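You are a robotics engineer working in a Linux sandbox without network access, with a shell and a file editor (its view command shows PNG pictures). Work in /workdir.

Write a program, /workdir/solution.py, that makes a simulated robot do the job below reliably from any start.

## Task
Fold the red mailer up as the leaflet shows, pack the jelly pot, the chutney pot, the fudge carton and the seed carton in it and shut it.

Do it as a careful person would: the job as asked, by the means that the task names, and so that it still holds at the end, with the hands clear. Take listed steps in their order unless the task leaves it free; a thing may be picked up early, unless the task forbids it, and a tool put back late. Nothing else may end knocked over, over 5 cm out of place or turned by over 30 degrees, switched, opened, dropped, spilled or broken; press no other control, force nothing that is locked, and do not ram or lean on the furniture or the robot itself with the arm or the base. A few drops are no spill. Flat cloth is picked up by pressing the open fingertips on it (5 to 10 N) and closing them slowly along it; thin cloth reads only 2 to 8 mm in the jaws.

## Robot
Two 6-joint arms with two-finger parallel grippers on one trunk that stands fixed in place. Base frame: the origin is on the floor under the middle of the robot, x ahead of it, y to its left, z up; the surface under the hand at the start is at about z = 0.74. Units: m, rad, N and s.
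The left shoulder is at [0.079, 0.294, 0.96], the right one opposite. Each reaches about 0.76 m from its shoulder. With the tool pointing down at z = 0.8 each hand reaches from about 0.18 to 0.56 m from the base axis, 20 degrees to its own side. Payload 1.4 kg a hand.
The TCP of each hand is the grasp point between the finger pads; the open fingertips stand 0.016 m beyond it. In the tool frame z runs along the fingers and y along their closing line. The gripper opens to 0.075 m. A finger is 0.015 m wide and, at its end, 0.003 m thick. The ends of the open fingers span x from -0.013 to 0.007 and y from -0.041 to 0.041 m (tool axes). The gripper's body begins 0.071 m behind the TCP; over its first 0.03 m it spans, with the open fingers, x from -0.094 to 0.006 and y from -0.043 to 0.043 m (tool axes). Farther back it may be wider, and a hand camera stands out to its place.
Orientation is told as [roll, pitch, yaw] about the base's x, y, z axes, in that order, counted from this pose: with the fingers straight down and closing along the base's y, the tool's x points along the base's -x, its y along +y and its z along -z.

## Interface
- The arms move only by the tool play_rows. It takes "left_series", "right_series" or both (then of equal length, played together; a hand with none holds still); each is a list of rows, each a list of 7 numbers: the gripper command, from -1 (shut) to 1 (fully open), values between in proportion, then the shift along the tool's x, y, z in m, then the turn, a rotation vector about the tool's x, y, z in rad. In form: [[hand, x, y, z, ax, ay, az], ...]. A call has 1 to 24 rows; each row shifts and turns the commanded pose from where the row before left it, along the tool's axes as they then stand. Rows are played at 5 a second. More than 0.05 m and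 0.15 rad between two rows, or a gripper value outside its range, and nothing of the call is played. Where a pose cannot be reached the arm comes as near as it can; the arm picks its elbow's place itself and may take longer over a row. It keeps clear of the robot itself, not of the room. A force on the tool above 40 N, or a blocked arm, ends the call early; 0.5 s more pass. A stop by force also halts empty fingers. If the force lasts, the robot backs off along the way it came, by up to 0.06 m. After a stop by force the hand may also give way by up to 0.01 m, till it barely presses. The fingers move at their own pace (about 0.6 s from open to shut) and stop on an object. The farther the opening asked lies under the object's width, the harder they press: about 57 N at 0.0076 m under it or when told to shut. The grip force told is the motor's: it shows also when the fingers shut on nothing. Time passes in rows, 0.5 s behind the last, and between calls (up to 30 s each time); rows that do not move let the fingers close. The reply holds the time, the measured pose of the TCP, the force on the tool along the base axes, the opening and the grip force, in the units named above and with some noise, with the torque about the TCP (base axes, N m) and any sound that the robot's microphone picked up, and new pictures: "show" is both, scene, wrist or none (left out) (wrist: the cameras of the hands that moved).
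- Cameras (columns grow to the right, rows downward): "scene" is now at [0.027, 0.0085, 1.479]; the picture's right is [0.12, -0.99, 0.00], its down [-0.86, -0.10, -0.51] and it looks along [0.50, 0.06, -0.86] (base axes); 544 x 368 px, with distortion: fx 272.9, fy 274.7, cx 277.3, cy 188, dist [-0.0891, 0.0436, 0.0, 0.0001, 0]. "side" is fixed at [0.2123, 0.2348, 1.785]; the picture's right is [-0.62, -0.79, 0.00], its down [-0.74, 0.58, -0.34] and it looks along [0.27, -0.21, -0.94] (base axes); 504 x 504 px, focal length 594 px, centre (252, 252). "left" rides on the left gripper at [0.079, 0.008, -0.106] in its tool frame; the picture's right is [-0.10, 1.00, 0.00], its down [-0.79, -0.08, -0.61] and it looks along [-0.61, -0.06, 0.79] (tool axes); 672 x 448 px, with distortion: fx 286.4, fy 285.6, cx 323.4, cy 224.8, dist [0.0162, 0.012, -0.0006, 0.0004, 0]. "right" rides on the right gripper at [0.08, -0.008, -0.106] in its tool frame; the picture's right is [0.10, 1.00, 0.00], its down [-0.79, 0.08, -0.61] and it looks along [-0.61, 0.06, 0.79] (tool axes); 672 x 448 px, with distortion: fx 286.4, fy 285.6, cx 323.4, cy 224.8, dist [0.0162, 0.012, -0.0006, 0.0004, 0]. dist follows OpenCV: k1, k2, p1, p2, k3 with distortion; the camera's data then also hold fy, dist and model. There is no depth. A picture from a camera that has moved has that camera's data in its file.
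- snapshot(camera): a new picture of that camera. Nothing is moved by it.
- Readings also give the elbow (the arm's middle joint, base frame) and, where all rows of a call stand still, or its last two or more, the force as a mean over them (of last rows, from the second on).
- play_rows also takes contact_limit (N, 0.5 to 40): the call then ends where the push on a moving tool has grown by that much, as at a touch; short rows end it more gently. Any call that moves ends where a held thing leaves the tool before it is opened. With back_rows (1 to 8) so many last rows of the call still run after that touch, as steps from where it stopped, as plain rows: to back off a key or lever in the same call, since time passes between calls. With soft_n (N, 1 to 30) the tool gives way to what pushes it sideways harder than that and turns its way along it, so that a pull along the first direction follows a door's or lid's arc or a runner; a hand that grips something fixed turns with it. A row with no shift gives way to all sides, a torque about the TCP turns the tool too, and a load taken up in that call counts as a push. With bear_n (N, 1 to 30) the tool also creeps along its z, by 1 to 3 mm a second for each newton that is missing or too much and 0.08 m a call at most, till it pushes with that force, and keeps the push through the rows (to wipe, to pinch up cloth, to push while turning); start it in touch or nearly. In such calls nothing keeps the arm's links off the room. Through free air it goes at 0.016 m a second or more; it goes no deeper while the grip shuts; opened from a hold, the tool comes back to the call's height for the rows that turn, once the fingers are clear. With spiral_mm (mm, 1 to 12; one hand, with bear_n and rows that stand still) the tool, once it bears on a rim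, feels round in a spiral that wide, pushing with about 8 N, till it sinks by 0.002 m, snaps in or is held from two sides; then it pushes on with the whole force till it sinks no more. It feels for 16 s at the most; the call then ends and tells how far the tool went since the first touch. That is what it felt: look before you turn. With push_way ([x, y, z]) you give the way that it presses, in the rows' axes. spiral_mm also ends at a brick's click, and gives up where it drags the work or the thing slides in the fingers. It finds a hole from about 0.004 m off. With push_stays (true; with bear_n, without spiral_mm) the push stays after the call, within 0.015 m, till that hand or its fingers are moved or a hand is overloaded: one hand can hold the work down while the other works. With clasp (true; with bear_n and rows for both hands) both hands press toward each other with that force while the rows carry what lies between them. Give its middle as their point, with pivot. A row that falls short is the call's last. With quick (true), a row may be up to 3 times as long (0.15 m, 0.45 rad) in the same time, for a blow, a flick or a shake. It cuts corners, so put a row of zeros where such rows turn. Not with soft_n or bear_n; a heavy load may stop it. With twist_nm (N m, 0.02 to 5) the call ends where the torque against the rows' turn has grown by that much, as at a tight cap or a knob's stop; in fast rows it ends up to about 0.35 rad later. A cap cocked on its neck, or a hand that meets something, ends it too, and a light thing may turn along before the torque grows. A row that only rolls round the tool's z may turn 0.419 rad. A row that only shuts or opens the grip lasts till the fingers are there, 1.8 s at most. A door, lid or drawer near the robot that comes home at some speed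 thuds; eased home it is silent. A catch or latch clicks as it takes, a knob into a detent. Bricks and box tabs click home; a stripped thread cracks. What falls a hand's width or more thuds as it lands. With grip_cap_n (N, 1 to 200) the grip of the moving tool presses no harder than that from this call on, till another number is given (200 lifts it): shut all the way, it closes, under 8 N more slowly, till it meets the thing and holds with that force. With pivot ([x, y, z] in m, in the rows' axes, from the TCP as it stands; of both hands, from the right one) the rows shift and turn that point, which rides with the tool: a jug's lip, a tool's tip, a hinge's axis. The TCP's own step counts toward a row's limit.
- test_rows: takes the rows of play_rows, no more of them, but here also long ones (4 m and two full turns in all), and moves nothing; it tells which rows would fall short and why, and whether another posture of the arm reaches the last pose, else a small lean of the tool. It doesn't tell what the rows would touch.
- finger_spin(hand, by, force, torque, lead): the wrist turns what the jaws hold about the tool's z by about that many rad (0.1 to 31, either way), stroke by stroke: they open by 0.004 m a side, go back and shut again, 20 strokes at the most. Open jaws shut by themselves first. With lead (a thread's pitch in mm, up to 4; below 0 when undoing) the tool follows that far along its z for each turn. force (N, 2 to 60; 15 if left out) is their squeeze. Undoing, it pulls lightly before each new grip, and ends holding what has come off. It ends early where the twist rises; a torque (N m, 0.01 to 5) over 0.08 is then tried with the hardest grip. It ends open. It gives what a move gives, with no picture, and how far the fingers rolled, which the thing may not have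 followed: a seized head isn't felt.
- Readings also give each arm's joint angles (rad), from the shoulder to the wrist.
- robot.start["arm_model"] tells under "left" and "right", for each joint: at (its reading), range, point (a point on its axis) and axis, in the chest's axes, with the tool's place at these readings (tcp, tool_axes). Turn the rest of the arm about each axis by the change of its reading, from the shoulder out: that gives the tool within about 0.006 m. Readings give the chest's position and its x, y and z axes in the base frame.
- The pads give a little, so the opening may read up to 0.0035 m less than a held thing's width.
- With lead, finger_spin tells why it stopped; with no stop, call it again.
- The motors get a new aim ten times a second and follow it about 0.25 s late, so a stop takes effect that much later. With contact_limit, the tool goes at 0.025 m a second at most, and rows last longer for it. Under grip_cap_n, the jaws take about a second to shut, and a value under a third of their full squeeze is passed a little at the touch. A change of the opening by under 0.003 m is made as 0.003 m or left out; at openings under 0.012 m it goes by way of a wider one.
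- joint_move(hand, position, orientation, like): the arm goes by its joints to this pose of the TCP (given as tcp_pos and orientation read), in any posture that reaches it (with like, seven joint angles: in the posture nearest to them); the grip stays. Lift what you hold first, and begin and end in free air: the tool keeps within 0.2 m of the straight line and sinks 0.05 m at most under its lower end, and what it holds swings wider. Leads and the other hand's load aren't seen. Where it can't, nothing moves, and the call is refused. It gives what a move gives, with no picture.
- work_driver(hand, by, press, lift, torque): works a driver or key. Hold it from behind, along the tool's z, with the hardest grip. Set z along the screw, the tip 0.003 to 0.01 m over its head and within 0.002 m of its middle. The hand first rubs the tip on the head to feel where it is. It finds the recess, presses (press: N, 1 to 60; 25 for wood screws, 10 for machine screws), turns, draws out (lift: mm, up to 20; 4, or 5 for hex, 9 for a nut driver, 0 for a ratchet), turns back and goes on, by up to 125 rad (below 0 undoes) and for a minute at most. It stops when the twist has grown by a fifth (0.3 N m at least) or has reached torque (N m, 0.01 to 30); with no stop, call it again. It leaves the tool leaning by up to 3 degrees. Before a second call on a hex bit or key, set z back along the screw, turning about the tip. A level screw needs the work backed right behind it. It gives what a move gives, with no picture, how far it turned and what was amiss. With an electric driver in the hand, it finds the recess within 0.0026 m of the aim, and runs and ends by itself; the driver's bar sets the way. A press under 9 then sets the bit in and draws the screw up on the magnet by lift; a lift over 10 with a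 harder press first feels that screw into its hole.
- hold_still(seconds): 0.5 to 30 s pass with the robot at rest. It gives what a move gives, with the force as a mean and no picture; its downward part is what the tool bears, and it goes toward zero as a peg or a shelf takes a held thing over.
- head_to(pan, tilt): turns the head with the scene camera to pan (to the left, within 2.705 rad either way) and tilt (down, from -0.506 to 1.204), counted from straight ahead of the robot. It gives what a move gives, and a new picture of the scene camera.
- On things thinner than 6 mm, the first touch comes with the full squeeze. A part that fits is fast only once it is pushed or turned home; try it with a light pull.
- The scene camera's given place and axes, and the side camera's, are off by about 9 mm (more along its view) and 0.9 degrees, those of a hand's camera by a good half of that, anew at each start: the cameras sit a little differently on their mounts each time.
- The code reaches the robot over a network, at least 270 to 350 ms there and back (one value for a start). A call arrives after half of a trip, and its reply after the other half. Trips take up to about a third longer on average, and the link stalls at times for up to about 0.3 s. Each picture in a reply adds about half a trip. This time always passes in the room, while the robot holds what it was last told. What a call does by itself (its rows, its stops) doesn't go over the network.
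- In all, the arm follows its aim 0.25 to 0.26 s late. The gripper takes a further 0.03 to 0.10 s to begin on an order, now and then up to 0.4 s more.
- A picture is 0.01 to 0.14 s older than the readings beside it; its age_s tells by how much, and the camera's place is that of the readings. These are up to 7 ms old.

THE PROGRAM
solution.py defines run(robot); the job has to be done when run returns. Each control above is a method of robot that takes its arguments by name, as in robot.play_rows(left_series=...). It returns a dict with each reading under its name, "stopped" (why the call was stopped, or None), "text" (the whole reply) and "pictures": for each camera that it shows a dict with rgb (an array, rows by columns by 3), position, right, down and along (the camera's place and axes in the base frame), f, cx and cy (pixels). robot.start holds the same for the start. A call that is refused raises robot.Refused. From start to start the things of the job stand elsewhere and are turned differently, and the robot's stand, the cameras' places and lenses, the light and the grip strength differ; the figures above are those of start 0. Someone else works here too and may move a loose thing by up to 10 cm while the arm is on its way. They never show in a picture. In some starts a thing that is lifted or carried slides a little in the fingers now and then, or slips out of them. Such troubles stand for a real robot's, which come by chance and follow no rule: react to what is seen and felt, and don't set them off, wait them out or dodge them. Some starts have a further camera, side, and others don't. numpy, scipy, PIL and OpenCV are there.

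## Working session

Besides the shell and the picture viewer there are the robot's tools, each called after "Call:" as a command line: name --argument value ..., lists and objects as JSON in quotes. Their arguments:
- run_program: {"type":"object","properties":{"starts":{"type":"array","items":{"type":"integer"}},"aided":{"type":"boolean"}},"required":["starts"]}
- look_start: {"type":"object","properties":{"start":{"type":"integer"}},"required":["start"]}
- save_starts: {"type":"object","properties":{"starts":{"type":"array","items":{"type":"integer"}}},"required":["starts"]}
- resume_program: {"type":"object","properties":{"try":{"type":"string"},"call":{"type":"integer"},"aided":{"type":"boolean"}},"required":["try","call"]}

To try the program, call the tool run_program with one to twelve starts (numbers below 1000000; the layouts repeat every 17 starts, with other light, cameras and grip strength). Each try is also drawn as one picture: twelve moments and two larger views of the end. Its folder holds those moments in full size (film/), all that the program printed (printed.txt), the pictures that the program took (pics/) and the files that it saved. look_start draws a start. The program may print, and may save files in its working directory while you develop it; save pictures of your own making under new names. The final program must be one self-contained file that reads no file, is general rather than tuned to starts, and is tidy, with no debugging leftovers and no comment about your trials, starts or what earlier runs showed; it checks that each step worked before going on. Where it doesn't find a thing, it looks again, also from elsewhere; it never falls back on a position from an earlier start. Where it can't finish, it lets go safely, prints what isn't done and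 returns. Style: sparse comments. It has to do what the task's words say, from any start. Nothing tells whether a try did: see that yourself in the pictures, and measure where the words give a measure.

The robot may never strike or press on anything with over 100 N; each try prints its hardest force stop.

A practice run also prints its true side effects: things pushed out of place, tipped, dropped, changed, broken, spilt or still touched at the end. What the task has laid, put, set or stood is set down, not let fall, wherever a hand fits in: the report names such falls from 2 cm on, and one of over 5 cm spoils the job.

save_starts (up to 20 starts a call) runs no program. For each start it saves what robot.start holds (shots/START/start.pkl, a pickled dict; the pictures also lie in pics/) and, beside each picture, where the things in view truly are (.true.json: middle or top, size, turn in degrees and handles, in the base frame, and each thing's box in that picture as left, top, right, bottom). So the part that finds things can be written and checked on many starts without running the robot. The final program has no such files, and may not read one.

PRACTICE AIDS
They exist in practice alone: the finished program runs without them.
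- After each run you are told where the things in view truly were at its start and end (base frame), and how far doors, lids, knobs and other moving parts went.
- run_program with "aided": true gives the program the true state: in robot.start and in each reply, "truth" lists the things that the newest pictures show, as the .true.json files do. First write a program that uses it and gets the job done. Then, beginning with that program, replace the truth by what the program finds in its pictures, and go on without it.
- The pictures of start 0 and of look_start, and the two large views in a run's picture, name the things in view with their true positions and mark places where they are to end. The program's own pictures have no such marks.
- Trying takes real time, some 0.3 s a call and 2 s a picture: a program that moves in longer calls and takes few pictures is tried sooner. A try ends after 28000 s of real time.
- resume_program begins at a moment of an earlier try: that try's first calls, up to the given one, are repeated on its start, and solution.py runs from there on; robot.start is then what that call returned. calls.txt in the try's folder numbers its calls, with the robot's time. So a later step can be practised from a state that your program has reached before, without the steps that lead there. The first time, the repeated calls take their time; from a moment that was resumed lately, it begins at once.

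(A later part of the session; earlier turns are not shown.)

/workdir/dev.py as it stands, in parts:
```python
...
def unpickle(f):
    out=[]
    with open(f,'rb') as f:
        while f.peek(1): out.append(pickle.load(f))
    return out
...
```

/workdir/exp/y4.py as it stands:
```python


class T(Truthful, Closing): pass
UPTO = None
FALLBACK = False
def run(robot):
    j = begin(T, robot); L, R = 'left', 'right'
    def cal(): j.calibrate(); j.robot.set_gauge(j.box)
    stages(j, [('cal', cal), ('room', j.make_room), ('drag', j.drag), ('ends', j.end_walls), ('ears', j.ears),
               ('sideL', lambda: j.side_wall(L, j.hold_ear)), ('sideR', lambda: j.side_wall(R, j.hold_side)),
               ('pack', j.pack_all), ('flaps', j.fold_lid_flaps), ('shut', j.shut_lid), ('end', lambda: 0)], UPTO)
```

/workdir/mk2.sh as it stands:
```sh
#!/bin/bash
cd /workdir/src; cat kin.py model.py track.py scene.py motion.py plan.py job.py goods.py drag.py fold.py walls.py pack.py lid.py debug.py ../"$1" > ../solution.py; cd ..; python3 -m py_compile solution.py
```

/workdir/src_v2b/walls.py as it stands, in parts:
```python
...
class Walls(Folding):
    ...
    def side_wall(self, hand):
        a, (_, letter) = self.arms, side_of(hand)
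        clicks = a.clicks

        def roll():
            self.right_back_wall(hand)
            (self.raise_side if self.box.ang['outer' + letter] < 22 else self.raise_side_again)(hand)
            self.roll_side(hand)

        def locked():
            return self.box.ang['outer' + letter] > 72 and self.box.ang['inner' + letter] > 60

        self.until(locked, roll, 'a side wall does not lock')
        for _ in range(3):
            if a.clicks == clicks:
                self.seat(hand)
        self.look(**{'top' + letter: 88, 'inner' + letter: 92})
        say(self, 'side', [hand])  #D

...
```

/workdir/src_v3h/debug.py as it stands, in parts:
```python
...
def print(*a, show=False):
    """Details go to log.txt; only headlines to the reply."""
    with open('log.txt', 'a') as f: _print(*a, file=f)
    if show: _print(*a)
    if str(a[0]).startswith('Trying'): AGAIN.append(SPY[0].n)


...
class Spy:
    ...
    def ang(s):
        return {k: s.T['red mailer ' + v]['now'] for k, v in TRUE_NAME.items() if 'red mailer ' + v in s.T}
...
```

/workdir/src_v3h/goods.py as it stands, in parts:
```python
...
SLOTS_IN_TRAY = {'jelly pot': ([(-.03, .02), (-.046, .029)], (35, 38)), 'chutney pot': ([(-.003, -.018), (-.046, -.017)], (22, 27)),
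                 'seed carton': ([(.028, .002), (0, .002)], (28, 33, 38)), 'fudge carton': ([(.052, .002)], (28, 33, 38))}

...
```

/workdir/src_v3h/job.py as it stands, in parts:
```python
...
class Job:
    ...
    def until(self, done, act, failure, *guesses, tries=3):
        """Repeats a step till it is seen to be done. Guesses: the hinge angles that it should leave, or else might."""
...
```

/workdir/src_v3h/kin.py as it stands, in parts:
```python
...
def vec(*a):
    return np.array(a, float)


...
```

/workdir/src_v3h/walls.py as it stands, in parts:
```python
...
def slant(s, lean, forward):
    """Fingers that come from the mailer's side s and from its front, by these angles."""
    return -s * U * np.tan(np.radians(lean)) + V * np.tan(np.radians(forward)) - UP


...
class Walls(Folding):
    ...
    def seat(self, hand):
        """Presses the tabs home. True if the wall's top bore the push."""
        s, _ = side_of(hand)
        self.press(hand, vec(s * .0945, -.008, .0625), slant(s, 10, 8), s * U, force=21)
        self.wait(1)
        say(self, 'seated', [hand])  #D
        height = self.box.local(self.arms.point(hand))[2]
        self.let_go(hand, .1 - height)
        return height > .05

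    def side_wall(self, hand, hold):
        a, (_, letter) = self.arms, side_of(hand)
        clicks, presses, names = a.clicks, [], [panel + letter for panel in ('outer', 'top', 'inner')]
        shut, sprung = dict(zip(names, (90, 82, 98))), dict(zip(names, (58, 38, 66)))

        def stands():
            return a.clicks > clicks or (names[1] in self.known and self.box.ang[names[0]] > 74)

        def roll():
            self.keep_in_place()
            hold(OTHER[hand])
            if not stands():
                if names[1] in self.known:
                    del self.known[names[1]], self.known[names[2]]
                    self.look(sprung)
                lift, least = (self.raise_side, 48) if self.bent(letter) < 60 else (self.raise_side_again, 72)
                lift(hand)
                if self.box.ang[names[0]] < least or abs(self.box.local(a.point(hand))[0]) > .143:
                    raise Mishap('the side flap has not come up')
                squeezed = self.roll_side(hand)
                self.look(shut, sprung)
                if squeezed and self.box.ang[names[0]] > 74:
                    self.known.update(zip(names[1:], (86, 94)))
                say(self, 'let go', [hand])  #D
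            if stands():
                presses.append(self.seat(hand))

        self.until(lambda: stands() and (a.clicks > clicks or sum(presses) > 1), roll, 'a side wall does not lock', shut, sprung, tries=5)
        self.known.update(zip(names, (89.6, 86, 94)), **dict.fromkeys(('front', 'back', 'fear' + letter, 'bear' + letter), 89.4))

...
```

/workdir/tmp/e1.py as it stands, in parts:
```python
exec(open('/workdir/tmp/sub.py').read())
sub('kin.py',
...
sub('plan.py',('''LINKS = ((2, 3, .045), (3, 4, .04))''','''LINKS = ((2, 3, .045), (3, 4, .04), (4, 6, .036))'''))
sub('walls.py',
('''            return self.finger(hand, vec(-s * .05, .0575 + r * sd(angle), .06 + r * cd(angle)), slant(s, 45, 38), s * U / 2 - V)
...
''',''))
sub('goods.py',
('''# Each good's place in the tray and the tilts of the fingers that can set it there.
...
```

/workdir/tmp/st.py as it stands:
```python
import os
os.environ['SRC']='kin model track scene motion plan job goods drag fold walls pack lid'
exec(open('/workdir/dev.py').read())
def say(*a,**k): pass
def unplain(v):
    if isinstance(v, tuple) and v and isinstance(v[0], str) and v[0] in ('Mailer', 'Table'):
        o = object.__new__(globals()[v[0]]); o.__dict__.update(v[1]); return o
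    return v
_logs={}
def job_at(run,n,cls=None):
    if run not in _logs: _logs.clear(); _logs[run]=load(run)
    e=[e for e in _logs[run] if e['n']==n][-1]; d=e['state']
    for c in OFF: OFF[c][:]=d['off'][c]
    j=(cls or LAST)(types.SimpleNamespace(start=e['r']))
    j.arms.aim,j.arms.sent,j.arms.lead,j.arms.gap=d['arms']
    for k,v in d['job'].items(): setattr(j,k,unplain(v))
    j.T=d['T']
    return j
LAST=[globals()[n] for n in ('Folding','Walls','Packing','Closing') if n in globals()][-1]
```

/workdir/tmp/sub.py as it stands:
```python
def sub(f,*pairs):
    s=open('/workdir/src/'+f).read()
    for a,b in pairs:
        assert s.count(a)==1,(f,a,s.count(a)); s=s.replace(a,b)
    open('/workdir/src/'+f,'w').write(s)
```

```bash
cd /workdir && cat > tmp/seats.py <<'E'
import re,glob,sys,pickle
exec(open('/workdir/dev.py').read())
rows=[]
for d in sorted(glob.glob('/workdir/runs/0[6789][0-9]_*')):
    run=d.split('/')[-1]
    if run[:3]<sys.argv[1] or not os.path.exists(d+'/log.txt'): continue
    txt=open(d+'/log.txt').read(); ss=re.findall(r'#(\d+) seated ([lr])\[(.*?)\] F\[(.*?)\].*?M\[(.*?)\]',txt)
    if not ss: continue
    st={x['n']:x['T'] for x in unpickle(d+'/state.pkl')}; last=max(st)
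    for n,h,p,F,M in ss:
        n=int(n); s='left' if h=='l' else 'right'; p,F,M=[np.array(x.split(),float) for x in (p,F,M)]
        g=lambda k: st[k].get(f'red mailer {s} wall top',{}).get('now',-1)
        sq=[int(k) for k in re.findall(rf'#(\d+) dragged {h}',txt) if int(k)<n][-1]
        rows.append((abs(p[0]-M[0]),f"{run[:3]} {run[9:]} {h} u {abs(p[0]):.0f} true-u {abs(p[0]-M[0]):.0f} z {p[2]:.0f} F {F[2]:.0f} | dragged {g(sq):.1f} before {g(n-3):.1f} after {g(n):.1f} end {g(last):.1f}"))
for _,r in sorted(rows): print(r)
E
python3 tmp/seats.py 070
```

```text
070 212 l u 92 true-u 91 z 58 F -19 | dragged 80.3 before 80.3 after 94.9 end 92.1
072 216 r u 95 true-u 92 z 61 F -22 | dragged 80.7 before 80.7 after 92.1 end 90.3
070 213 l u 95 true-u 93 z 60 F -20 | dragged 81.1 before 81.0 after 94.5 end 92.0
071 220 r u 92 true-u 93 z 58 F -20 | dragged 82.1 before 81.9 after 89.3 end 88.0
071 223 l u 93 true-u 93 z 60 F -20 | dragged 81.3 before 81.2 after 94.9 end 91.9
071 223 r u 93 true-u 93 z 60 F -21 | dragged 81.2 before 81.1 after 90.1 end 88.5
072 224 l u 94 true-u 93 z 59 F -18 | dragged 81.2 before 81.1 after 94.8 end 91.9
070 201 l u 94 true-u 94 z 61 F -20 | dragged 82.1 before 82.0 after 88.4 end 87.7
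070 210 l u 94 true-u 94 z 59 F -20 | dragged 73.9 before 72.8 after 94.7 end 91.9
070 211 l u 95 true-u 94 z 61 F -23 | dragged 80.7 before 80.6 after 84.9 end 85.0
070 214 r u 96 true-u 94 z 59 F -19 | dragged 83.1 before 83.0 after 88.6 end 88.5
071 221 l u 95 true-u 94 z 59 F -20 | dragged 80.4 before 80.5 after 94.0 end 91.8
071 222 r u 94 true-u 94 z 60 F -22 | dragged 82.5 before 82.3 after 89.6 end 88.2
072 218 l u 94 true-u 94 z 58 F -18 | dragged 80.6 before 80.5 after 84.4 end 84.2
072 225 r u 93 true-u 94 z 59 F -21 | dragged 82.0 before 81.9 after 94.6 end 92.7
072 228 l u 95 true-u 94 z 60 F -21 | dragged 80.5 before 79.8 after 91.6 end 88.2
070 202 l u 96 true-u 95 z 61 F -21 | dragged 80.8 before 80.7 after 94.7 end 91.7
070 212 r u 95 true-u 95 z 59 F -20 | dragged 81.3 before 81.2 after 85.8 end 85.8
070 213 r u 95 true-u 95 z 60 F -20 | dragged 80.4 before 80.4 after 89.6 end 88.9
071 217 l u 96 true-u 95 z 59 F -19 | dragged 81.7 before 81.6 after 84.2 end 85.1
071 222 l u 96 true-u 95 z 60 F -19 | dragged 81.7 before 81.6 after 83.2 end 83.8
072 216 l u 94 true-u 95 z 60 F -20 | dragged 81.1 before 81.0 after 91.7 end 89.5
072 218 r u 95 true-u 95 z 60 F -20 | dragged 81.2 before 81.1 after 84.0 end 84.1
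072 227 r u 96 true-u 95 z 58 F -21 | dragged 81.2 before 81.1 after 87.0 end 87.0
072 229 l u 94 true-u 95 z 59 F -20 | dragged 81.0 before 80.9 after 85.0 end 85.1
070 202 r u 96 true-u 96 z 59 F -20 | dragged 80.6 before 80.5 after 82.3 end 82.6
070 210 r u 96 true-u 96 z 58 F -19 | dragged 81.7 before 81.7 after 81.8 end 82.2
070 214 l u 97 true-u 96 z 60 F -19 | dragged 81.7 before 81.7 after 83.8 end 84.1
070 215 l u 97 true-u 96 z 60 F -20 | dragged 80.5 before 80.6 after 82.1 end 83.1
071 221 r u 97 true-u 96 z 61 F -21 | dragged 80.6 before 80.5 after 82.9 end 83.0
072 210 l u 97 true-u 96 z 59 F -17 | dragged 81.7 before 81.4 after 94.9 end 91.7
072 226 l u 97 true-u 96 z 60 F -19 | dragged 80.5 before 80.4 after 84.3 end 84.6
072 226 r u 96 true-u 96 z 60 F -20 | dragged 81.3 before 81.3 after 86.3 end 86.4
072 227 l u 96 true-u 96 z 60 F -20 | dragged 82.1 before 81.9 after 94.5 end 91.6
070 211 r u 96 true-u 97 z 60 F -20 | dragged 81.0 before 81.0 after 83.7 end 83.9
070 215 r u 96 true-u 97 z 61 F -21 | dragged 81.0 before 81.0 after 82.6 end 82.7
071 220 l u 98 true-u 97 z 61 F -20 | dragged 81.7 before 81.6 after 81.9 end 82.3
072 228 r u 98 true-u 97 z 59 F -18 | dragged 82.0 before 81.9 after 81.9 end 82.2
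072 229 r u 96 true-u 97 z 59 F -19 | dragged 81.8 before 81.7 after 81.7 end 82.0
071 217 r u 97 true-u 98 z 60 F -21 | dragged 81.1 before 81.0 after 82.0 end 82.2
071 219 r u 96 true-u 98 z 59 F -20 | dragged 80.7 before 80.6 after 80.6 end 81.0
072 230 l u 98 true-u 98 z 64 F -21 | dragged 80.4 before 79.9 after 80.0 end 80.0
072 230 r u 96 true-u 98 z 60 F -20 | dragged 81.5 before 81.3 after 82.2 end 82.4
070 201 r u 98 true-u 99 z 59 F -19 | dragged 81.2 before 81.0 after 81.1 end 81.4
071 219 l u 100 true-u 99 z 60 F -20 | dragged 80.8 before 80.7 after 84.6 end 84.8
072 225 l u 98 true-u 99 z 60 F -19 | dragged 81.7 before 81.7 after 81.8 end 82.3
072 210 r u 97 true-u 100 z 57 F -18 | dragged 81.1 before 81.0 after 81.0 end 81.3
```

```bash
cd /workdir && ./lg 072_start228 sideL sideR | cut -c1-170 | head -22; ./lg 072_start230 sideL sideR | cut -c1-170 | head -16
```

```text
== sideL@422
 look#429 d[0 2] y0.6 sh0.79 0s 
#434 pinch r[100 33 39] F[0.1 -0.1 0.4] g2 | M[1 -2 2] y-1 t0 | front=88 fearL=99
#435 ear held r[100 21 28] F[0.6 -1.4 -7.2] g2 | M[1 -1 2] y-1 t0 | back=89
 look#437 d[0 1] y0.3 sh0.79 0s 
#441 leant l[56 138 178] F[-0.8 1 -0 ] g0 r[99 22 27] F[0.6 -1.2 -7.7] g2 | M[-1 2 2] y-2 t0 | lid=-33 tuck=-2 bearR=88
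 look#445 d[-1 1] y0.5 sh0.77 1s 
#448 tipped l[-245 1 13] F[-0.5 -0.7 0.2] g0 r[107 18 35] F[-0.8 1.8 -1.8] g2 | M[4 -7 12] y-1 t4 | back=87 lid=-16 outerR=3
#450 down l[-207 0 11] F[0.7 -0.4 -0.8] g0 r[103 20 27] F[0.5 -1.3 -7 ] g2 | M[4 -3 2] | back=89 outerR=1 outerL=8 topL=4 innerL=4
 look#453 d[0 1] y0.0 sh0.71 0s 
 look#457 d[-1 2] y-0.5 sh0.64 1s 
#457 upright l[-122 5 89] F[0.3 -0.2 0.1] g40 | M[1 -2 2] y1 t0 | bearR=91 outerL=86 topL=6 innerL=6
#458 rolled l[-97 14 43] F[0.5 -2 -2.3] g41 | M[8 -9 2] y5 t0 | bearR=96 fearL=89 topL=67 innerL=79 wingL=16
#459 deep l[-98 23 36] F[2.1 -2 -4.6] g28 | M[6 -3 2] y2 t0 | bearR=93 outerL=89 topL=74 innerL=97 wingL=44
 >>#460 ['stopped in row 4 (left hand): the held thing left the tool; the commanded pose is now the measured one']
#461 deep l[-97 13 26] F[1 -2.6 -3.3] g28 | M[5 1 1] y-1 t0 | bearR=91 topL=77 innerL=93 wingL=49
#462 deep l[-95 -15 11] F[0 0.8 -6.8] g31 | M[6 1 1] y-1 t0 | 
#463 squeeze 0.028 l[-95 -12 12] F[0.2 1.6 -0.4] g30 | M[5 2 2] y-1 t0 | 
 >>#464 ['stopped in row 2 (left hand): the held thing left the tool; the commanded pose is now the measured one']
#465 squeeze 0.022 l[-94 -3 13] F[0.3 0.5 -0.7] g22 | M[1 7 2] y-4 t0 | bearR=88 topL=76 innerL=91
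#466 squeeze 0.016 l[-96 -2 14] F[-0 -0.1 0.3] g16 | M[2 8 2] y-4 t0 | topL=73 innerL=100
#467 squeeze 0.011 l[-97 -2 14] F[0.9 0.9 -2.5] g14 | M[2 8 2] y-4 t0 | innerL=102
== sideL@380
 look#386 d[1 -0] y0.2 sh0.72 0s 
#391 pinch r[100 34 40] F[0 -0.3 0.4] g2 |  front=88 fearL=98
#392 ear held r[99 21 29] F[0.1 1.1 -11.3] g2 |  back=90
 look#394 d[0 -1] y-0.4 sh0.70 0s 
#398 leant l[57 136 176] F[-0.1 1.9 -0.6] g0 r[100 23 29] F[0.1 0.3 -10.6] g2 | M[-5 9 2] y-5 t0 | lid=-33 tuck=-2 bearR=85
 look#402 d[2 -0] y-0.1 sh0.68 1s bearR=85+7 
#407 tipped l[-245 3 12] F[0.7 0.5 -1 ] g0 r[108 19 37] F[-1.5 3.4 -4.1] g2 | M[3 -4 13] y1 t5 | back=87 lid=-16 outerR=3
#409 down l[-207 2 11] F[0.9 -0.2 -0.9] g0 r[104 21 29] F[-0.1 1.3 -11.9] g2 | M[4 -3 2] y2 t0 | back=90 bearR=87 outerR=1 outerL=8 topL=5 innerL=4
 look#412 d[-1 0] y-0.1 sh0.58 0s 
 look#416 d[-1 -1] y-0.8 sh0.51 1s outerL=83-28 WRONG
#416 upright l[-125 12 90] F[1.6 0.6 -1 ] g40 | M[1 1 2] y1 t0 | bearR=91 outerL=83 topL=7 innerL=6
 >>#417 ['stopped in row 15 (left hand): the held thing left the tool; the commanded pose is now the measured one']
#418 rolled l[-92 -10 30] F[-0.3 0.1 -2.2] g41 | M[9 -10 1] y8 t0 | bearR=98 fearL=89 outerL=88 topL=87 innerL=66
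#419 deep l[-88 -10 12] F[-0.3 1.3 -3.6] g28 | M[6 -10 2] y7 t0 | innerL=76
#420 squeeze 0.028 l[-88 -6 12] F[-0.3 0.6 -0.3] g28 | M[4 -7 2] y6 t0 | bearR=95
```

```bash
cd /workdir && for d in runs/07[012]_*; do a=$(grep -m1 "upright l" $d/log.txt | cut -d' ' -f3- | cut -c1-100| tr -s ' '); b=$(grep -m1 "rolled l" $d/log.txt | cut -d' ' -f3- | cut -c1-130| tr -s ' '); echo "${d:5:3} ${d:14} $(echo $a | cut -d'|' -f1) >> $(echo $b | cut -d'|' -f1,2) $(echo $b | grep -o 'bearR=[0-9]*') $(echo $b | grep -o 'topL.*')"; done; python3 tmp/looks.py 072_start228 457; cp tmp/a.png tmp/b.png; python3 tmp/looks.py 072_start230 416; python3 -c "
import cv2,numpy as np
a=cv2.imread('/workdir/tmp/a.png');b=cv2.imread('/workdir/tmp/b.png');cv2.imwrite('/workdir/tmp/a.png',np.vstack([b,a]))"
```

```text
070 201 l[-122 7 88] F[ 0.4 -0.5 0.1] g39  >> l[-86 1 34] F[-0.8 -0.2 -3.5] g40 | M[1 1 1] y1 t0  bearR=92 topL=99 innerL=33
070 202 l[-125 6 90] F[ 3.7 1.5 -2.9] g39  >> l[-89 -4 30] F[-1.2 -1.1 -0.3] g40 | M[1 0 1] y1 t0  bearR=95 topL=98 innerL=42
070 210 l[-122 10 86] F[-0.1 -0.8 -0.3] g40  >> l[-87 2 32] F[-1.1 -1.4 -1.3] g40 | M[ 0 -2 1] y1 t0   topL=72 innerL=65
070 211 l[-121 7 88] F[ 1.1 0.4 -0.5] g40  >> l[-86 0 33] F[-0.9 -0.3 -3. ] g40 | M[ 2 -1 1] y1 t0   topL=99 innerL=35
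070 212 l[-123 8 88] F[-0.7 -1. 1.5] g40  >> l[-86 0 32] F[-1.5 -1.7 -0.2] g40 | M[ 0 -2 1] y-0 t0   topL=99 innerL=34
070 213 l[-124 8 90] F[ 2.2 0.5 -1.9] g40  >> l[-90 -2 32] F[ 0.1 0.2 -4.5] g40 | M[-1 2 1] y1 t0   topL=99 innerL=40
070 214 l[-123 0 89] F[ 2.9 1.3 -1.7] g40  >> l[-88 0 34] F[-0.6 0.2 -4.1] g40 | M[0 0 1] y1 t0   topL=99 innerL=33
070 215 l[-121 0 89] F[ 0.9 0.1 -0.1] g39  >> l[-86 -3 34] F[-0.9 -0.1 -2.9] g40 | M[3 0 1] y2 t0   topL=99 innerL=34
071 216  >>   
071 217 l[-124 -1 88] F[ 3.1 1.4 -2.7] g40  >> l[-87 -2 33] F[-1.3 -0.9 -1.2] g40 | M[-1 -1 1] y0 t0  bearR=91 topL=99 innerL=33
071 218 l[-122 1 93] F[ 2.1 0.5 -1.4] g40  >> l[-86 2 41] F[-0.2 0.7 -6.1] g40 | M[1 1 1] y0 t0   topL=72 innerL=54
071 219 l[-121 3 87] F[-0.9 -1.2 1.4] g40  >> l[-86 -2 30] F[-1.6 -1.6 -0. ] g40 | M[1 1 1] y0 t0   topL=98 innerL=37
071 220 l[-121 13 89] F[ 1.8 0.5 -1.3] g40  >> l[-89 -2 30] F[-1.3 -1.4 -0.2] g40 | M[ 4 -10 2] y8 t0  bearR=102 topL=98 innerL=45 wingL=-3
071 221 l[-122 0 91] F[ 2.3 1.2 -1.5] g40  >> l[-88 -2 34] F[-0.6 0. -3.5] g40 | M[-1 -2 1] y0 t0   topL=99 innerL=35
071 222 l[-123 3 90] F[ 2.7 1.1 -1.7] g39  >> l[-86 -2 34] F[-1. 0.1 -3.3] g40 | M[0 0 1] y1 t0   topL=99 innerL=32
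071 223 l[-125 6 90] F[ 3.1 0.7 -2.1] g39  >> l[-89 0 34] F[-1.1 -1.3 -1. ] g40 | M[ 1 -1 1] y0 t0   topL=98 innerL=36
072 210 l[-128 9 91] F[ 3.8 1.5 -2.9] g40  >> l[-92 1 34] F[-0.9 -1.6 -0.8] g40 | M[ 0 -1 1] y0 t0   topL=99 innerL=37
072 216 l[-123 5 92] F[ 2.1 0.3 -1.2] g40  >> l[-89 1 35] F[-0.7 -1.1 -2.2] g40 | M[-1 -5 2] y0 t0   topL=99 innerL=33
072 218 l[-121 -2 87] F[-0.5 -1.2 0.4] g40  >> l[-86 -4 32] F[-1.5 -1.5 -0.1] g38 | M[2 0 1] y1 t0   topL=99 innerL=35
072 224 l[-128 4 89] F[ 3.4 0.9 -3.2] g40  >> l[-90 -1 31] F[-1.5 -2.4 1.5] g40 | M[ 1 -2 1] y1 t0   topL=99 innerL=40
072 225 l[-127 8 91] F[ 4.6 1.9 -3.9] g40  >> l[-90 1 34] F[-1.5 -1.5 -0.3] g40 | M[ 1 -1 1] y0 t0   topL=99 innerL=35
072 226 l[-124 3 90] F[ 3.3 1.2 -2.4] g40  >> l[-90 -4 29] F[-1.3 -1.7 0.8] g40 | M[-1 0 1] y1 t0   topL=98 innerL=44
072 227 l[-125 0 88] F[ 2.3 0.9 -2. ] g40  >> l[-88 -5 32] F[-1.2 -0.7 -1.3] g40 | M[0 1 1] y1 t0   topL=99 innerL=36
072 228 l[-122 5 89] F[ 0.3 -0.2 0.1] g40  >> l[-97 14 43] F[ 0.5 -2. -2.3] g41 | M[ 8 -9 2] y5 t0  bearR=96 topL=67 innerL=79 wingL=16
072 229 l[-125 1 88] F[ 2.8 0.9 -2.5] g39  >> l[-88 -1 30] F[-1.6 -1.8 0.5] g40 | M[ 2 -2 1] y1 t0   topL=98 innerL=41
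072 230 l[-125 12 90] F[ 1.6 0.6 -1. ] g40  >> l[-92 -10 30] F[-0.3 0.1 -2.2] g41 | M[ 9 -10 1] y8 t0  bearR=98 topL=87 innerL=66
```

View /workdir/tmp/a.png

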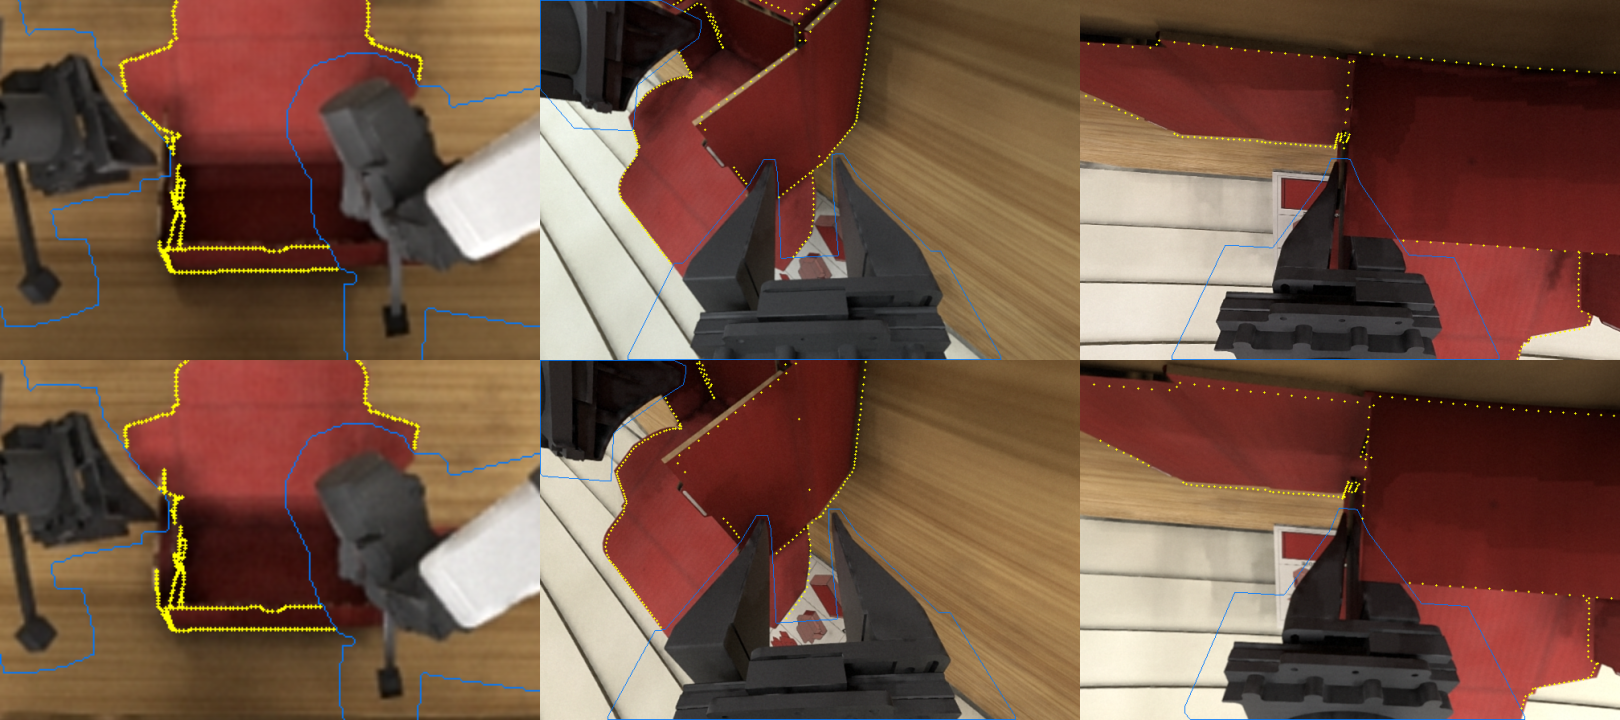

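```bash
cd /workdir && cat > tmp/e.py <<'E'
exec(open('/workdir/tmp/sub.py').read())
sub('walls.py',
("vec(s * .0945, -.008, .0625), slant(s, 10, 8), s * U, force=21)","vec(s * .0915, -.008, .0625), slant(s, 5, 8), s * U, force=21)"),
("""                    self.known.update(zip(names[1:], (86, 94)))
""","""                    self.known.update(zip(names[1:], (86, 94)))
                    self.box.ang.update(self.known)
"""),
("""        def roll():
""","""        def locked():
            return stands() and (sum(presses) > 1 or a.clicks > clicks and (any(presses) or len(presses) > 1))

        def roll():
"""),
("self.until(lambda: stands() and (a.clicks > clicks or sum(presses) > 1), roll,","self.until(locked, roll,"),
("""            if stands():
                presses.append(self.seat(hand))""","""            if stands():
                self.box.ang.update(shut)
                presses.append(self.seat(hand))"""),
("""                    self.box.ang.update(self.known)
""",""))
sub('goods.py',
("""'seed carton': ([(.028, .002), (0, .002)], (28, 33, 38)), 'fudge carton': ([(.052, .002)], (28, 33, 38))}""",
 """'fudge carton': ([(.028, .002), (0, .002)], (28, 33, 38)), 'seed carton': ([(.053, .002)], (28, 33, 38))}"""))
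E
python3 tmp/e.py; sed -n '/def side_wall(/,/def side_walls/p' src/walls.py; cat src/scene.py src/drag.py
```

```text
    def side_wall(self, hand, hold):
        a, (_, letter) = self.arms, side_of(hand)
        clicks, presses, names = a.clicks, [], [panel + letter for panel in ('outer', 'top', 'inner')]
        shut, sprung = dict(zip(names, (90, 82, 98))), dict(zip(names, (58, 38, 66)))

        def stands():
            return a.clicks > clicks or (names[1] in self.known and self.box.ang[names[0]] > 74)

        def locked():
            return stands() and (sum(presses) > 1 or a.clicks > clicks and (any(presses) or len(presses) > 1))

        def roll():
            self.keep_in_place()
            hold(OTHER[hand])
            if not stands():
                if names[1] in self.known:
                    del self.known[names[1]], self.known[names[2]]
                    self.look(sprung)
                lift, least = (self.raise_side, 48) if self.bent(letter) < 60 else (self.raise_side_again, 72)
                lift(hand)
                if self.box.ang[names[0]] < least or abs(self.box.local(a.point(hand))[0]) > .143:
                    raise Mishap('the side flap has not come up')
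                squeezed = self.roll_side(hand)
                self.look(shut, sprung)
                if squeezed and self.box.ang[names[0]] > 74:
                    self.known.update(zip(names[1:], (86, 94)))
                say(self, 'let go', [hand])  #D
            if stands():
                self.box.ang.update(shut)
                presses.append(self.seat(hand))

        self.until(locked, roll, 'a side wall does not lock', shut, sprung, tries=5)
        self.known.update(zip(names, (89.6, 86, 94)), **dict.fromkeys(('front', 'back', 'fear' + letter, 'bear' + letter), 89.4))

    def side_walls(self):


def tints(colour):
    return -np.diff(np.log(colour + 6), axis=-1)


def wood_tint(view):
    """The table's tint and brightness in this picture."""
    colour, seen = top_view(view, np.arange(.3, .6, .01), np.arange(-.55, .55, .01), TABLE)
    colour = colour[seen & (redness(colour) < .45) & (tints(colour)[..., 1] > .25)]
    return (np.median(tints(colour), 0), np.median(colour[:, 1])) if len(colour) > 20 else (vec(.25, .45), 110.)


class Table:
    """The top's near and side edges, and the two ends of the leaflet's foot."""

    def __init__(self, view, cell=.004):
        xs, ys = np.arange(.1, .9, cell), np.arange(-.8, .8, cell)
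        colour, seen = top_view(view, xs, ys, TABLE)
        tint, bright = wood_tint(view)
        off, lit = tints(colour) - tint, colour[..., 1] / bright
        wood = (np.abs(off) < (.1, .17)).all(2) & (lit > .3)
        pale = (off[..., 1] < -.2) & (lit > .9)
        seen &= redness(colour) < RED

        def edge(places, wood, lit, seen):
            """The first of the places where the wood ends or suddenly gets darker."""
            both = seen[3:] & seen[:-3]
            gone = ((~wood[3:] | (lit[3:] < .75 * lit[:-3])) & both).sum(1) > .6 * np.maximum(both.sum(1), 16)
            return places[2 + np.argmax(np.r_[gone[:-1], True])]

        rows, columns = np.flatnonzero(xs < .37)[::-1], np.abs(ys) < .4
        self.near = edge(xs[rows], *[a[rows][:, columns] for a in (wood, lit, seen)])
        rows = (xs > .35) & (xs < .8)
        self.left, self.right = [edge(ys[c], *[a[rows].T[c] for a in (wood, lit, seen)])
                                 for c in (np.flatnonzero(ys > .47), np.flatnonzero(ys < -.47)[::-1])]
        pale &= (xs > .5)[:, None] & (ys < self.left - .03) & (ys > self.right + .03)
        _, parts, stats, _ = cv2.connectedComponentsWithStats(pale.astype(np.uint8))
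        self.foot = np.array([(.9, self.right), (.9, self.left)])
        if len(stats) > 1 and stats[1:, 4].max() * cell ** 2 > .008:
            sheet = parts == 1 + stats[1:, 4].argmax()
            hull = cv2.convexHull(np.argwhere(sheet))[:, 0] * cell + (xs[0], ys[0])
            hull = cv2.approxPolyDP(hull.astype(np.float32), .012, True)[:, 0]
            ends = [e for e in np.stack([hull, np.roll(hull, 1, 0)], 1) if abs(e[0, 1] - e[1, 1]) > .2]
            if ends:
                self.foot = min(ends, key=lambda e: e[:, 0].sum()).astype(float)
                self.foot = self.foot[self.foot[:, 1].argsort()]

    def far(self, y):
        """How far ahead the top is free."""
        (x0, y0), (x1, y1) = self.foot
        return np.interp(y, (y0 - .1, y0 - .03, y1 + .03, y1 + .1), (.9, x0, x1, .9))

    def holds(self, p, rim=0.):
        x, y = p[..., 0], p[..., 1]
        return (x > self.near + rim) & (x < self.far(y) - rim) & (y < self.left - rim) & (y > self.right + rim)


# Length, width, height; the label's half sizes; the tints of the rim round it and of the sides, against the wood.
GOODS = {'jelly pot': ((.044, .044, .032), (.0165, .0165), (-.06, .17), (-.03, .2)),
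         'chutney pot': ((.044, .044, .032), (.0165, .0165), (-.5, .02), (-.35, .05)),
         'fudge carton': ((.06, .034, .02), (.025, .0115), (-.18, -.25), (-.1, -.14)),
         'seed carton': ((.056, .038, .018), (.023, .012), (-.42, -.07), (-.32, .04))}
LABEL = (-.22, -.355)


def outline(name, half, yaw):
    turn = np.radians(np.arange(0, 360, 15))
    shape = np.c_[np.cos(turn), np.sin(turn)] if 'pot' in name else np.array([(1, 1), (1, -1), (-1, -1), (-1, 1)])
    return (shape * half) @ rz(yaw)[:2, :2].T


def match_good(view, name, near, goods, reach=.02, cell=.00125):
    """How badly a good's picture fits near a point (0: perfectly, 1: like bare wood), its place and its yaw.
    What the other known goods cover does not count."""
    (length, width, height), label, rim, sides = GOODS[name]
    half, top = int(.062 / cell), near + UP * height
    grid = np.arange(-half - int(reach / cell), half + int(reach / cell) + 1) * cell
    colour, seen = top_view(view, top[0] + grid, top[1] + grid, top[2])
    seen = seen.astype(np.uint8)
    for other in goods.keys() - {name}:
        (at, yaw), size = goods[other], vec(*GOODS[other][0])
        rays = outline(other, size[:2] / 2 + .002, yaw) + (at - view.p)[:2]
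        cast = np.vstack([rays * (view.p - top)[2] / ((view.p - at)[2] - z) for z in (0, size[2])]) + (view.p - top)[:2]
        cv2.fillConvexPoly(seen, cv2.convexHull(np.round((cast[:, ::-1] - grid[0]) / cell).astype(np.int32)), 0)
    tint = np.clip(tints(colour) - wood_tint(view)[0], -.55, .3)
    picture = np.dstack([tint, (tint ** 2).sum(2), np.ones(seen.shape)]) * (seen & (redness(colour) < RED + .1))[..., None]
    foot, blur = (view.p - top)[:2] * height / (view.p[2] - near[2]), np.linalg.norm(view.p - top) / view.f[0] / cell

    def paint(layers):
        drawn = np.zeros((2 * half + 1, 2 * half + 1, 2), np.float32)
        for points, value in layers:
            cv2.fillConvexPoly(drawn, cv2.convexHull(np.round((points[:, ::-1] / cell + half) * 16).astype(np.int32)), value, shift=4)
        return drawn

    def at(yaw):
        shape, around = [outline(name, (length / 2 + d, width / 2 + d), yaw) for d in (0, .007)]
        skirt = np.r_[shape, shape + foot * (.25 if 'pot' in name else 1)]
        model = cv2.GaussianBlur(paint([(skirt, sides), (shape, rim), (outline(name, label, yaw), LABEL)]), (0, 0), .9 * blur)
        layers = [(np.r_[around, around + foot], 0 if 'pot' in name else 1)]
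        window = paint(layers + [(np.r_[shape, around - .007 * unit(foot)], 1)])[..., :1]
        strength = (model ** 2).sum(2, keepdims=True)
        weights = np.dstack([-2 * model, np.ones(window.shape), .4 * strength]) * window / (strength * window).sum()
        miss = .6 + cv2.matchTemplate(picture.astype(np.float32), weights.astype(np.float32), cv2.TM_CCORR)
        i, j = np.unravel_index(miss.argmin(), miss.shape)
        return miss[i, j], near + (grid[i + half], grid[j + half], 0), yaw

    best = min(map(at, [0] if 'pot' in name else range(0, 180, 15)), key=lambda b: b[0])
    return best if 'pot' in name else min(map(at, best[2] + np.arange(-8, 9, 2)), key=lambda b: b[0])


def within_reach(p):
    return np.hypot(p[0] - .06, abs(p[1]) - .3) < .68


def find_goods(view, table, names, found, cell=.003):
    """Adds to found the places and yaws of those of the named goods that the picture shows on the table."""
    xs, ys = np.arange(table.near, .8, cell), np.arange(table.right, table.left, cell)
    colour, seen = top_view(view, xs, ys, TABLE + .025)
    tint, bright = wood_tint(view)
    pale = seen & (tints(colour)[..., 1] < tint[1] - .17) & (colour[..., 1] > .8 * bright) & (redness(colour) < tint[0] - .08)
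    _, _, stats, middles = cv2.connectedComponentsWithStats(cv2.morphologyEx(pale.astype(np.uint8), cv2.MORPH_CLOSE, np.ones((3, 3))))
    spots = [vec(xs[int(i)], ys[int(j)], TABLE) for (j, i), area in zip(middles, stats[:, 4] * cell ** 2) if 2e-4 < area < .005]
    spots = [spot for spot in spots if table.holds(spot, .015) and within_reach(spot)]
    while True:
        tries = [(*match_good(view, name, spot, found, cell=.002), name) for spot in spots for name in names if name not in found]
        tries = [t for t in tries if t[0] < .35 and all(np.linalg.norm(t[1] - other) > .032 for other, _ in found.values())]
        if not tries:
            return
        _, at, yaw, name = min(tries, key=lambda t: t[0])
        found[name], spots = (at, yaw), [spot for spot in spots if np.linalg.norm(spot - at) > .02]


def _blank_depth(cell=.002):
    mask = np.zeros((260, 260), np.uint8)
    for *_, poly in PANELS.values():
        cv2.fillPoly(mask, [np.round((poly + (.26, .16)) / cell).astype(np.int32)], 1)
    return cv2.distanceTransform(mask, cv2.DIST_L2, 5) * cell


DEPTH = _blank_depth()


def depth_on_blank(uv):
    i = np.clip(np.round((uv[..., :2] + (.26, .16)) / .002).astype(int), 0, 259)
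    return DEPTH[i[..., 1], i[..., 0]]


def pressing(hand, tip):
    out = vec(tip[0] - .06, tip[1] - .3 * SIDE[hand], 0)
    far = np.clip((np.linalg.norm(out) - .4) / .15, 0, 1)
    return tool(tip, vec(0, -.25 * SIDE[hand], -1) + .5 * far * unit(out), -U)


class Dragging(Handling):
    def overlap(self, m):
        """How far a flat blank would reach into the leaflet."""
        rim = m.world(EDGE_AT)
        return (rim[:, 0] - self.table.far(rim[:, 1])).max()

    def strokes(self, shift, turn):
        """Two fingertip paths that drag the blank by shift and turn; the tips slip, so they go twice as far."""
        m, n = self.box, 6
        grid = np.array([(u, v, 0) for u in np.arange(-.21, .22, .02) for v in np.arange(-.1, .28, .02)])
        path = [m.world(grid[depth_on_blank(grid) > .012])]
        ok = np.ones(len(path[0]), bool)
        for i in range(n):
            o = m.o + shift * i / n
            path.append((path[-1] - o) @ rz(2 * turn / n).T + o + 2 * shift / n)
            after = Mailer(m.o + shift * (i + 1) / n, m.yaw + turn * (i + 1) / n)
            ok &= depth_on_blank(after.local(path[-1])) > .015
        path = np.array(path)
        ok &= self.table.holds(path, .02).all(0) & (np.linalg.norm(path[-1] - path[0], axis=1) < .2)
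        can = {}
        for hand in SIDE:
            space = self.space(hand, 0, without=(*NAMES, OTHER[hand]))
            can[hand] = path[:, [k for k in np.flatnonzero(ok) if (path[:, k, 1] * SIDE[hand]).min() > -.15 and
                                 space.room(*[pressing(hand, p + UP * .03) for p in path[::3, k]]) > .012]]
            if not can[hand].size:
                return None
        d = can['left'][:, :, None] - can['right'][:, None]
        apart = np.linalg.norm(d, axis=3).min(0)
        centre = np.linalg.norm((can['left'][0, :, None] + can['right'][0, None]) / 2 - m.world((0, .05, 0)), axis=2)
        score = np.where((d[..., 1].min(0) > .12) & (apart > .17), np.minimum(apart, .26) - .5 * centre, -1)
        i, j = np.unravel_index(score.argmax(), score.shape)
        return None if score[i, j] < 0 else {'left': can['left'][:, i], 'right': can['right'][:, j]}

    def drag_toward(self, goal):
        a, m = self.arms, self.box
        shift, turn = goal.o - m.o, wrap(goal.yaw - m.yaw, 180)
        say(self, f'drag {shift} {turn:.0f}', [])  #D
        for part in (1, .75, .55, .4, .3, .2, .12):
            over = max(self.overlap(m.moved(*shift[:2] * part * f, turn * part * f)) + .008 for f in (.5, .75, 1))
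            step = shift * part - U * max(0, 1.5 * over)
            paths = self.strokes(step, turn * part)
            if paths:
                break
        else:
            raise Trouble('no way to drag the blank')
        a.play({h: a.swing(h, ik(h, *pressing(h, p[0] + UP * .05))[0]) + [(*pressing(h, p[0] + UP * .03), 0)] * 2 for h, p in paths.items()})
        ways = {h: [pressing(h, q - UP * .009) for q in (*p[:-1], p[-1] + .012 * unit(p[-1] - p[-2]))] + [pressing(h, p[-1] + UP * .07)]
                for h, p in paths.items()}
        try:
            a.play(ways, step=.015)
            self.box = m.moved(*step[:2], turn * part)
        except Mishap:
            a.play({h: [a.raised(h, .07)] for h in SIDE}, step=.015)

    def drag(self):
        """Drags the flat blank to the middle, with its lid toward the left or the right."""
        yaw = 0 if abs(wrap(self.box.yaw, 180)) < 90 else 180
        goal = Mailer((.395, -.02 * cd(yaw), TABLE), yaw)
        goal = goal.moved(x=min(0, -self.overlap(goal) - .01))

        def there():
            self.look_at_blank()
            return np.linalg.norm(goal.o - self.box.o) < .012 and abs(wrap(yaw - self.box.yaw, 180)) < 4

        self.until(there, lambda: self.drag_toward(goal), 'the blank does not come into place', tries=16)
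```

```bash
cd /workdir && ./mk2.sh exp/y4.py; python3 tmp/undef.py; df -h /workdir | tail -1
```

```text
unused globals ['os', 'run']
unused methods ['side_walls']
unknown self attrs []
/dev/vda        252G   23G   60G  28% /
```

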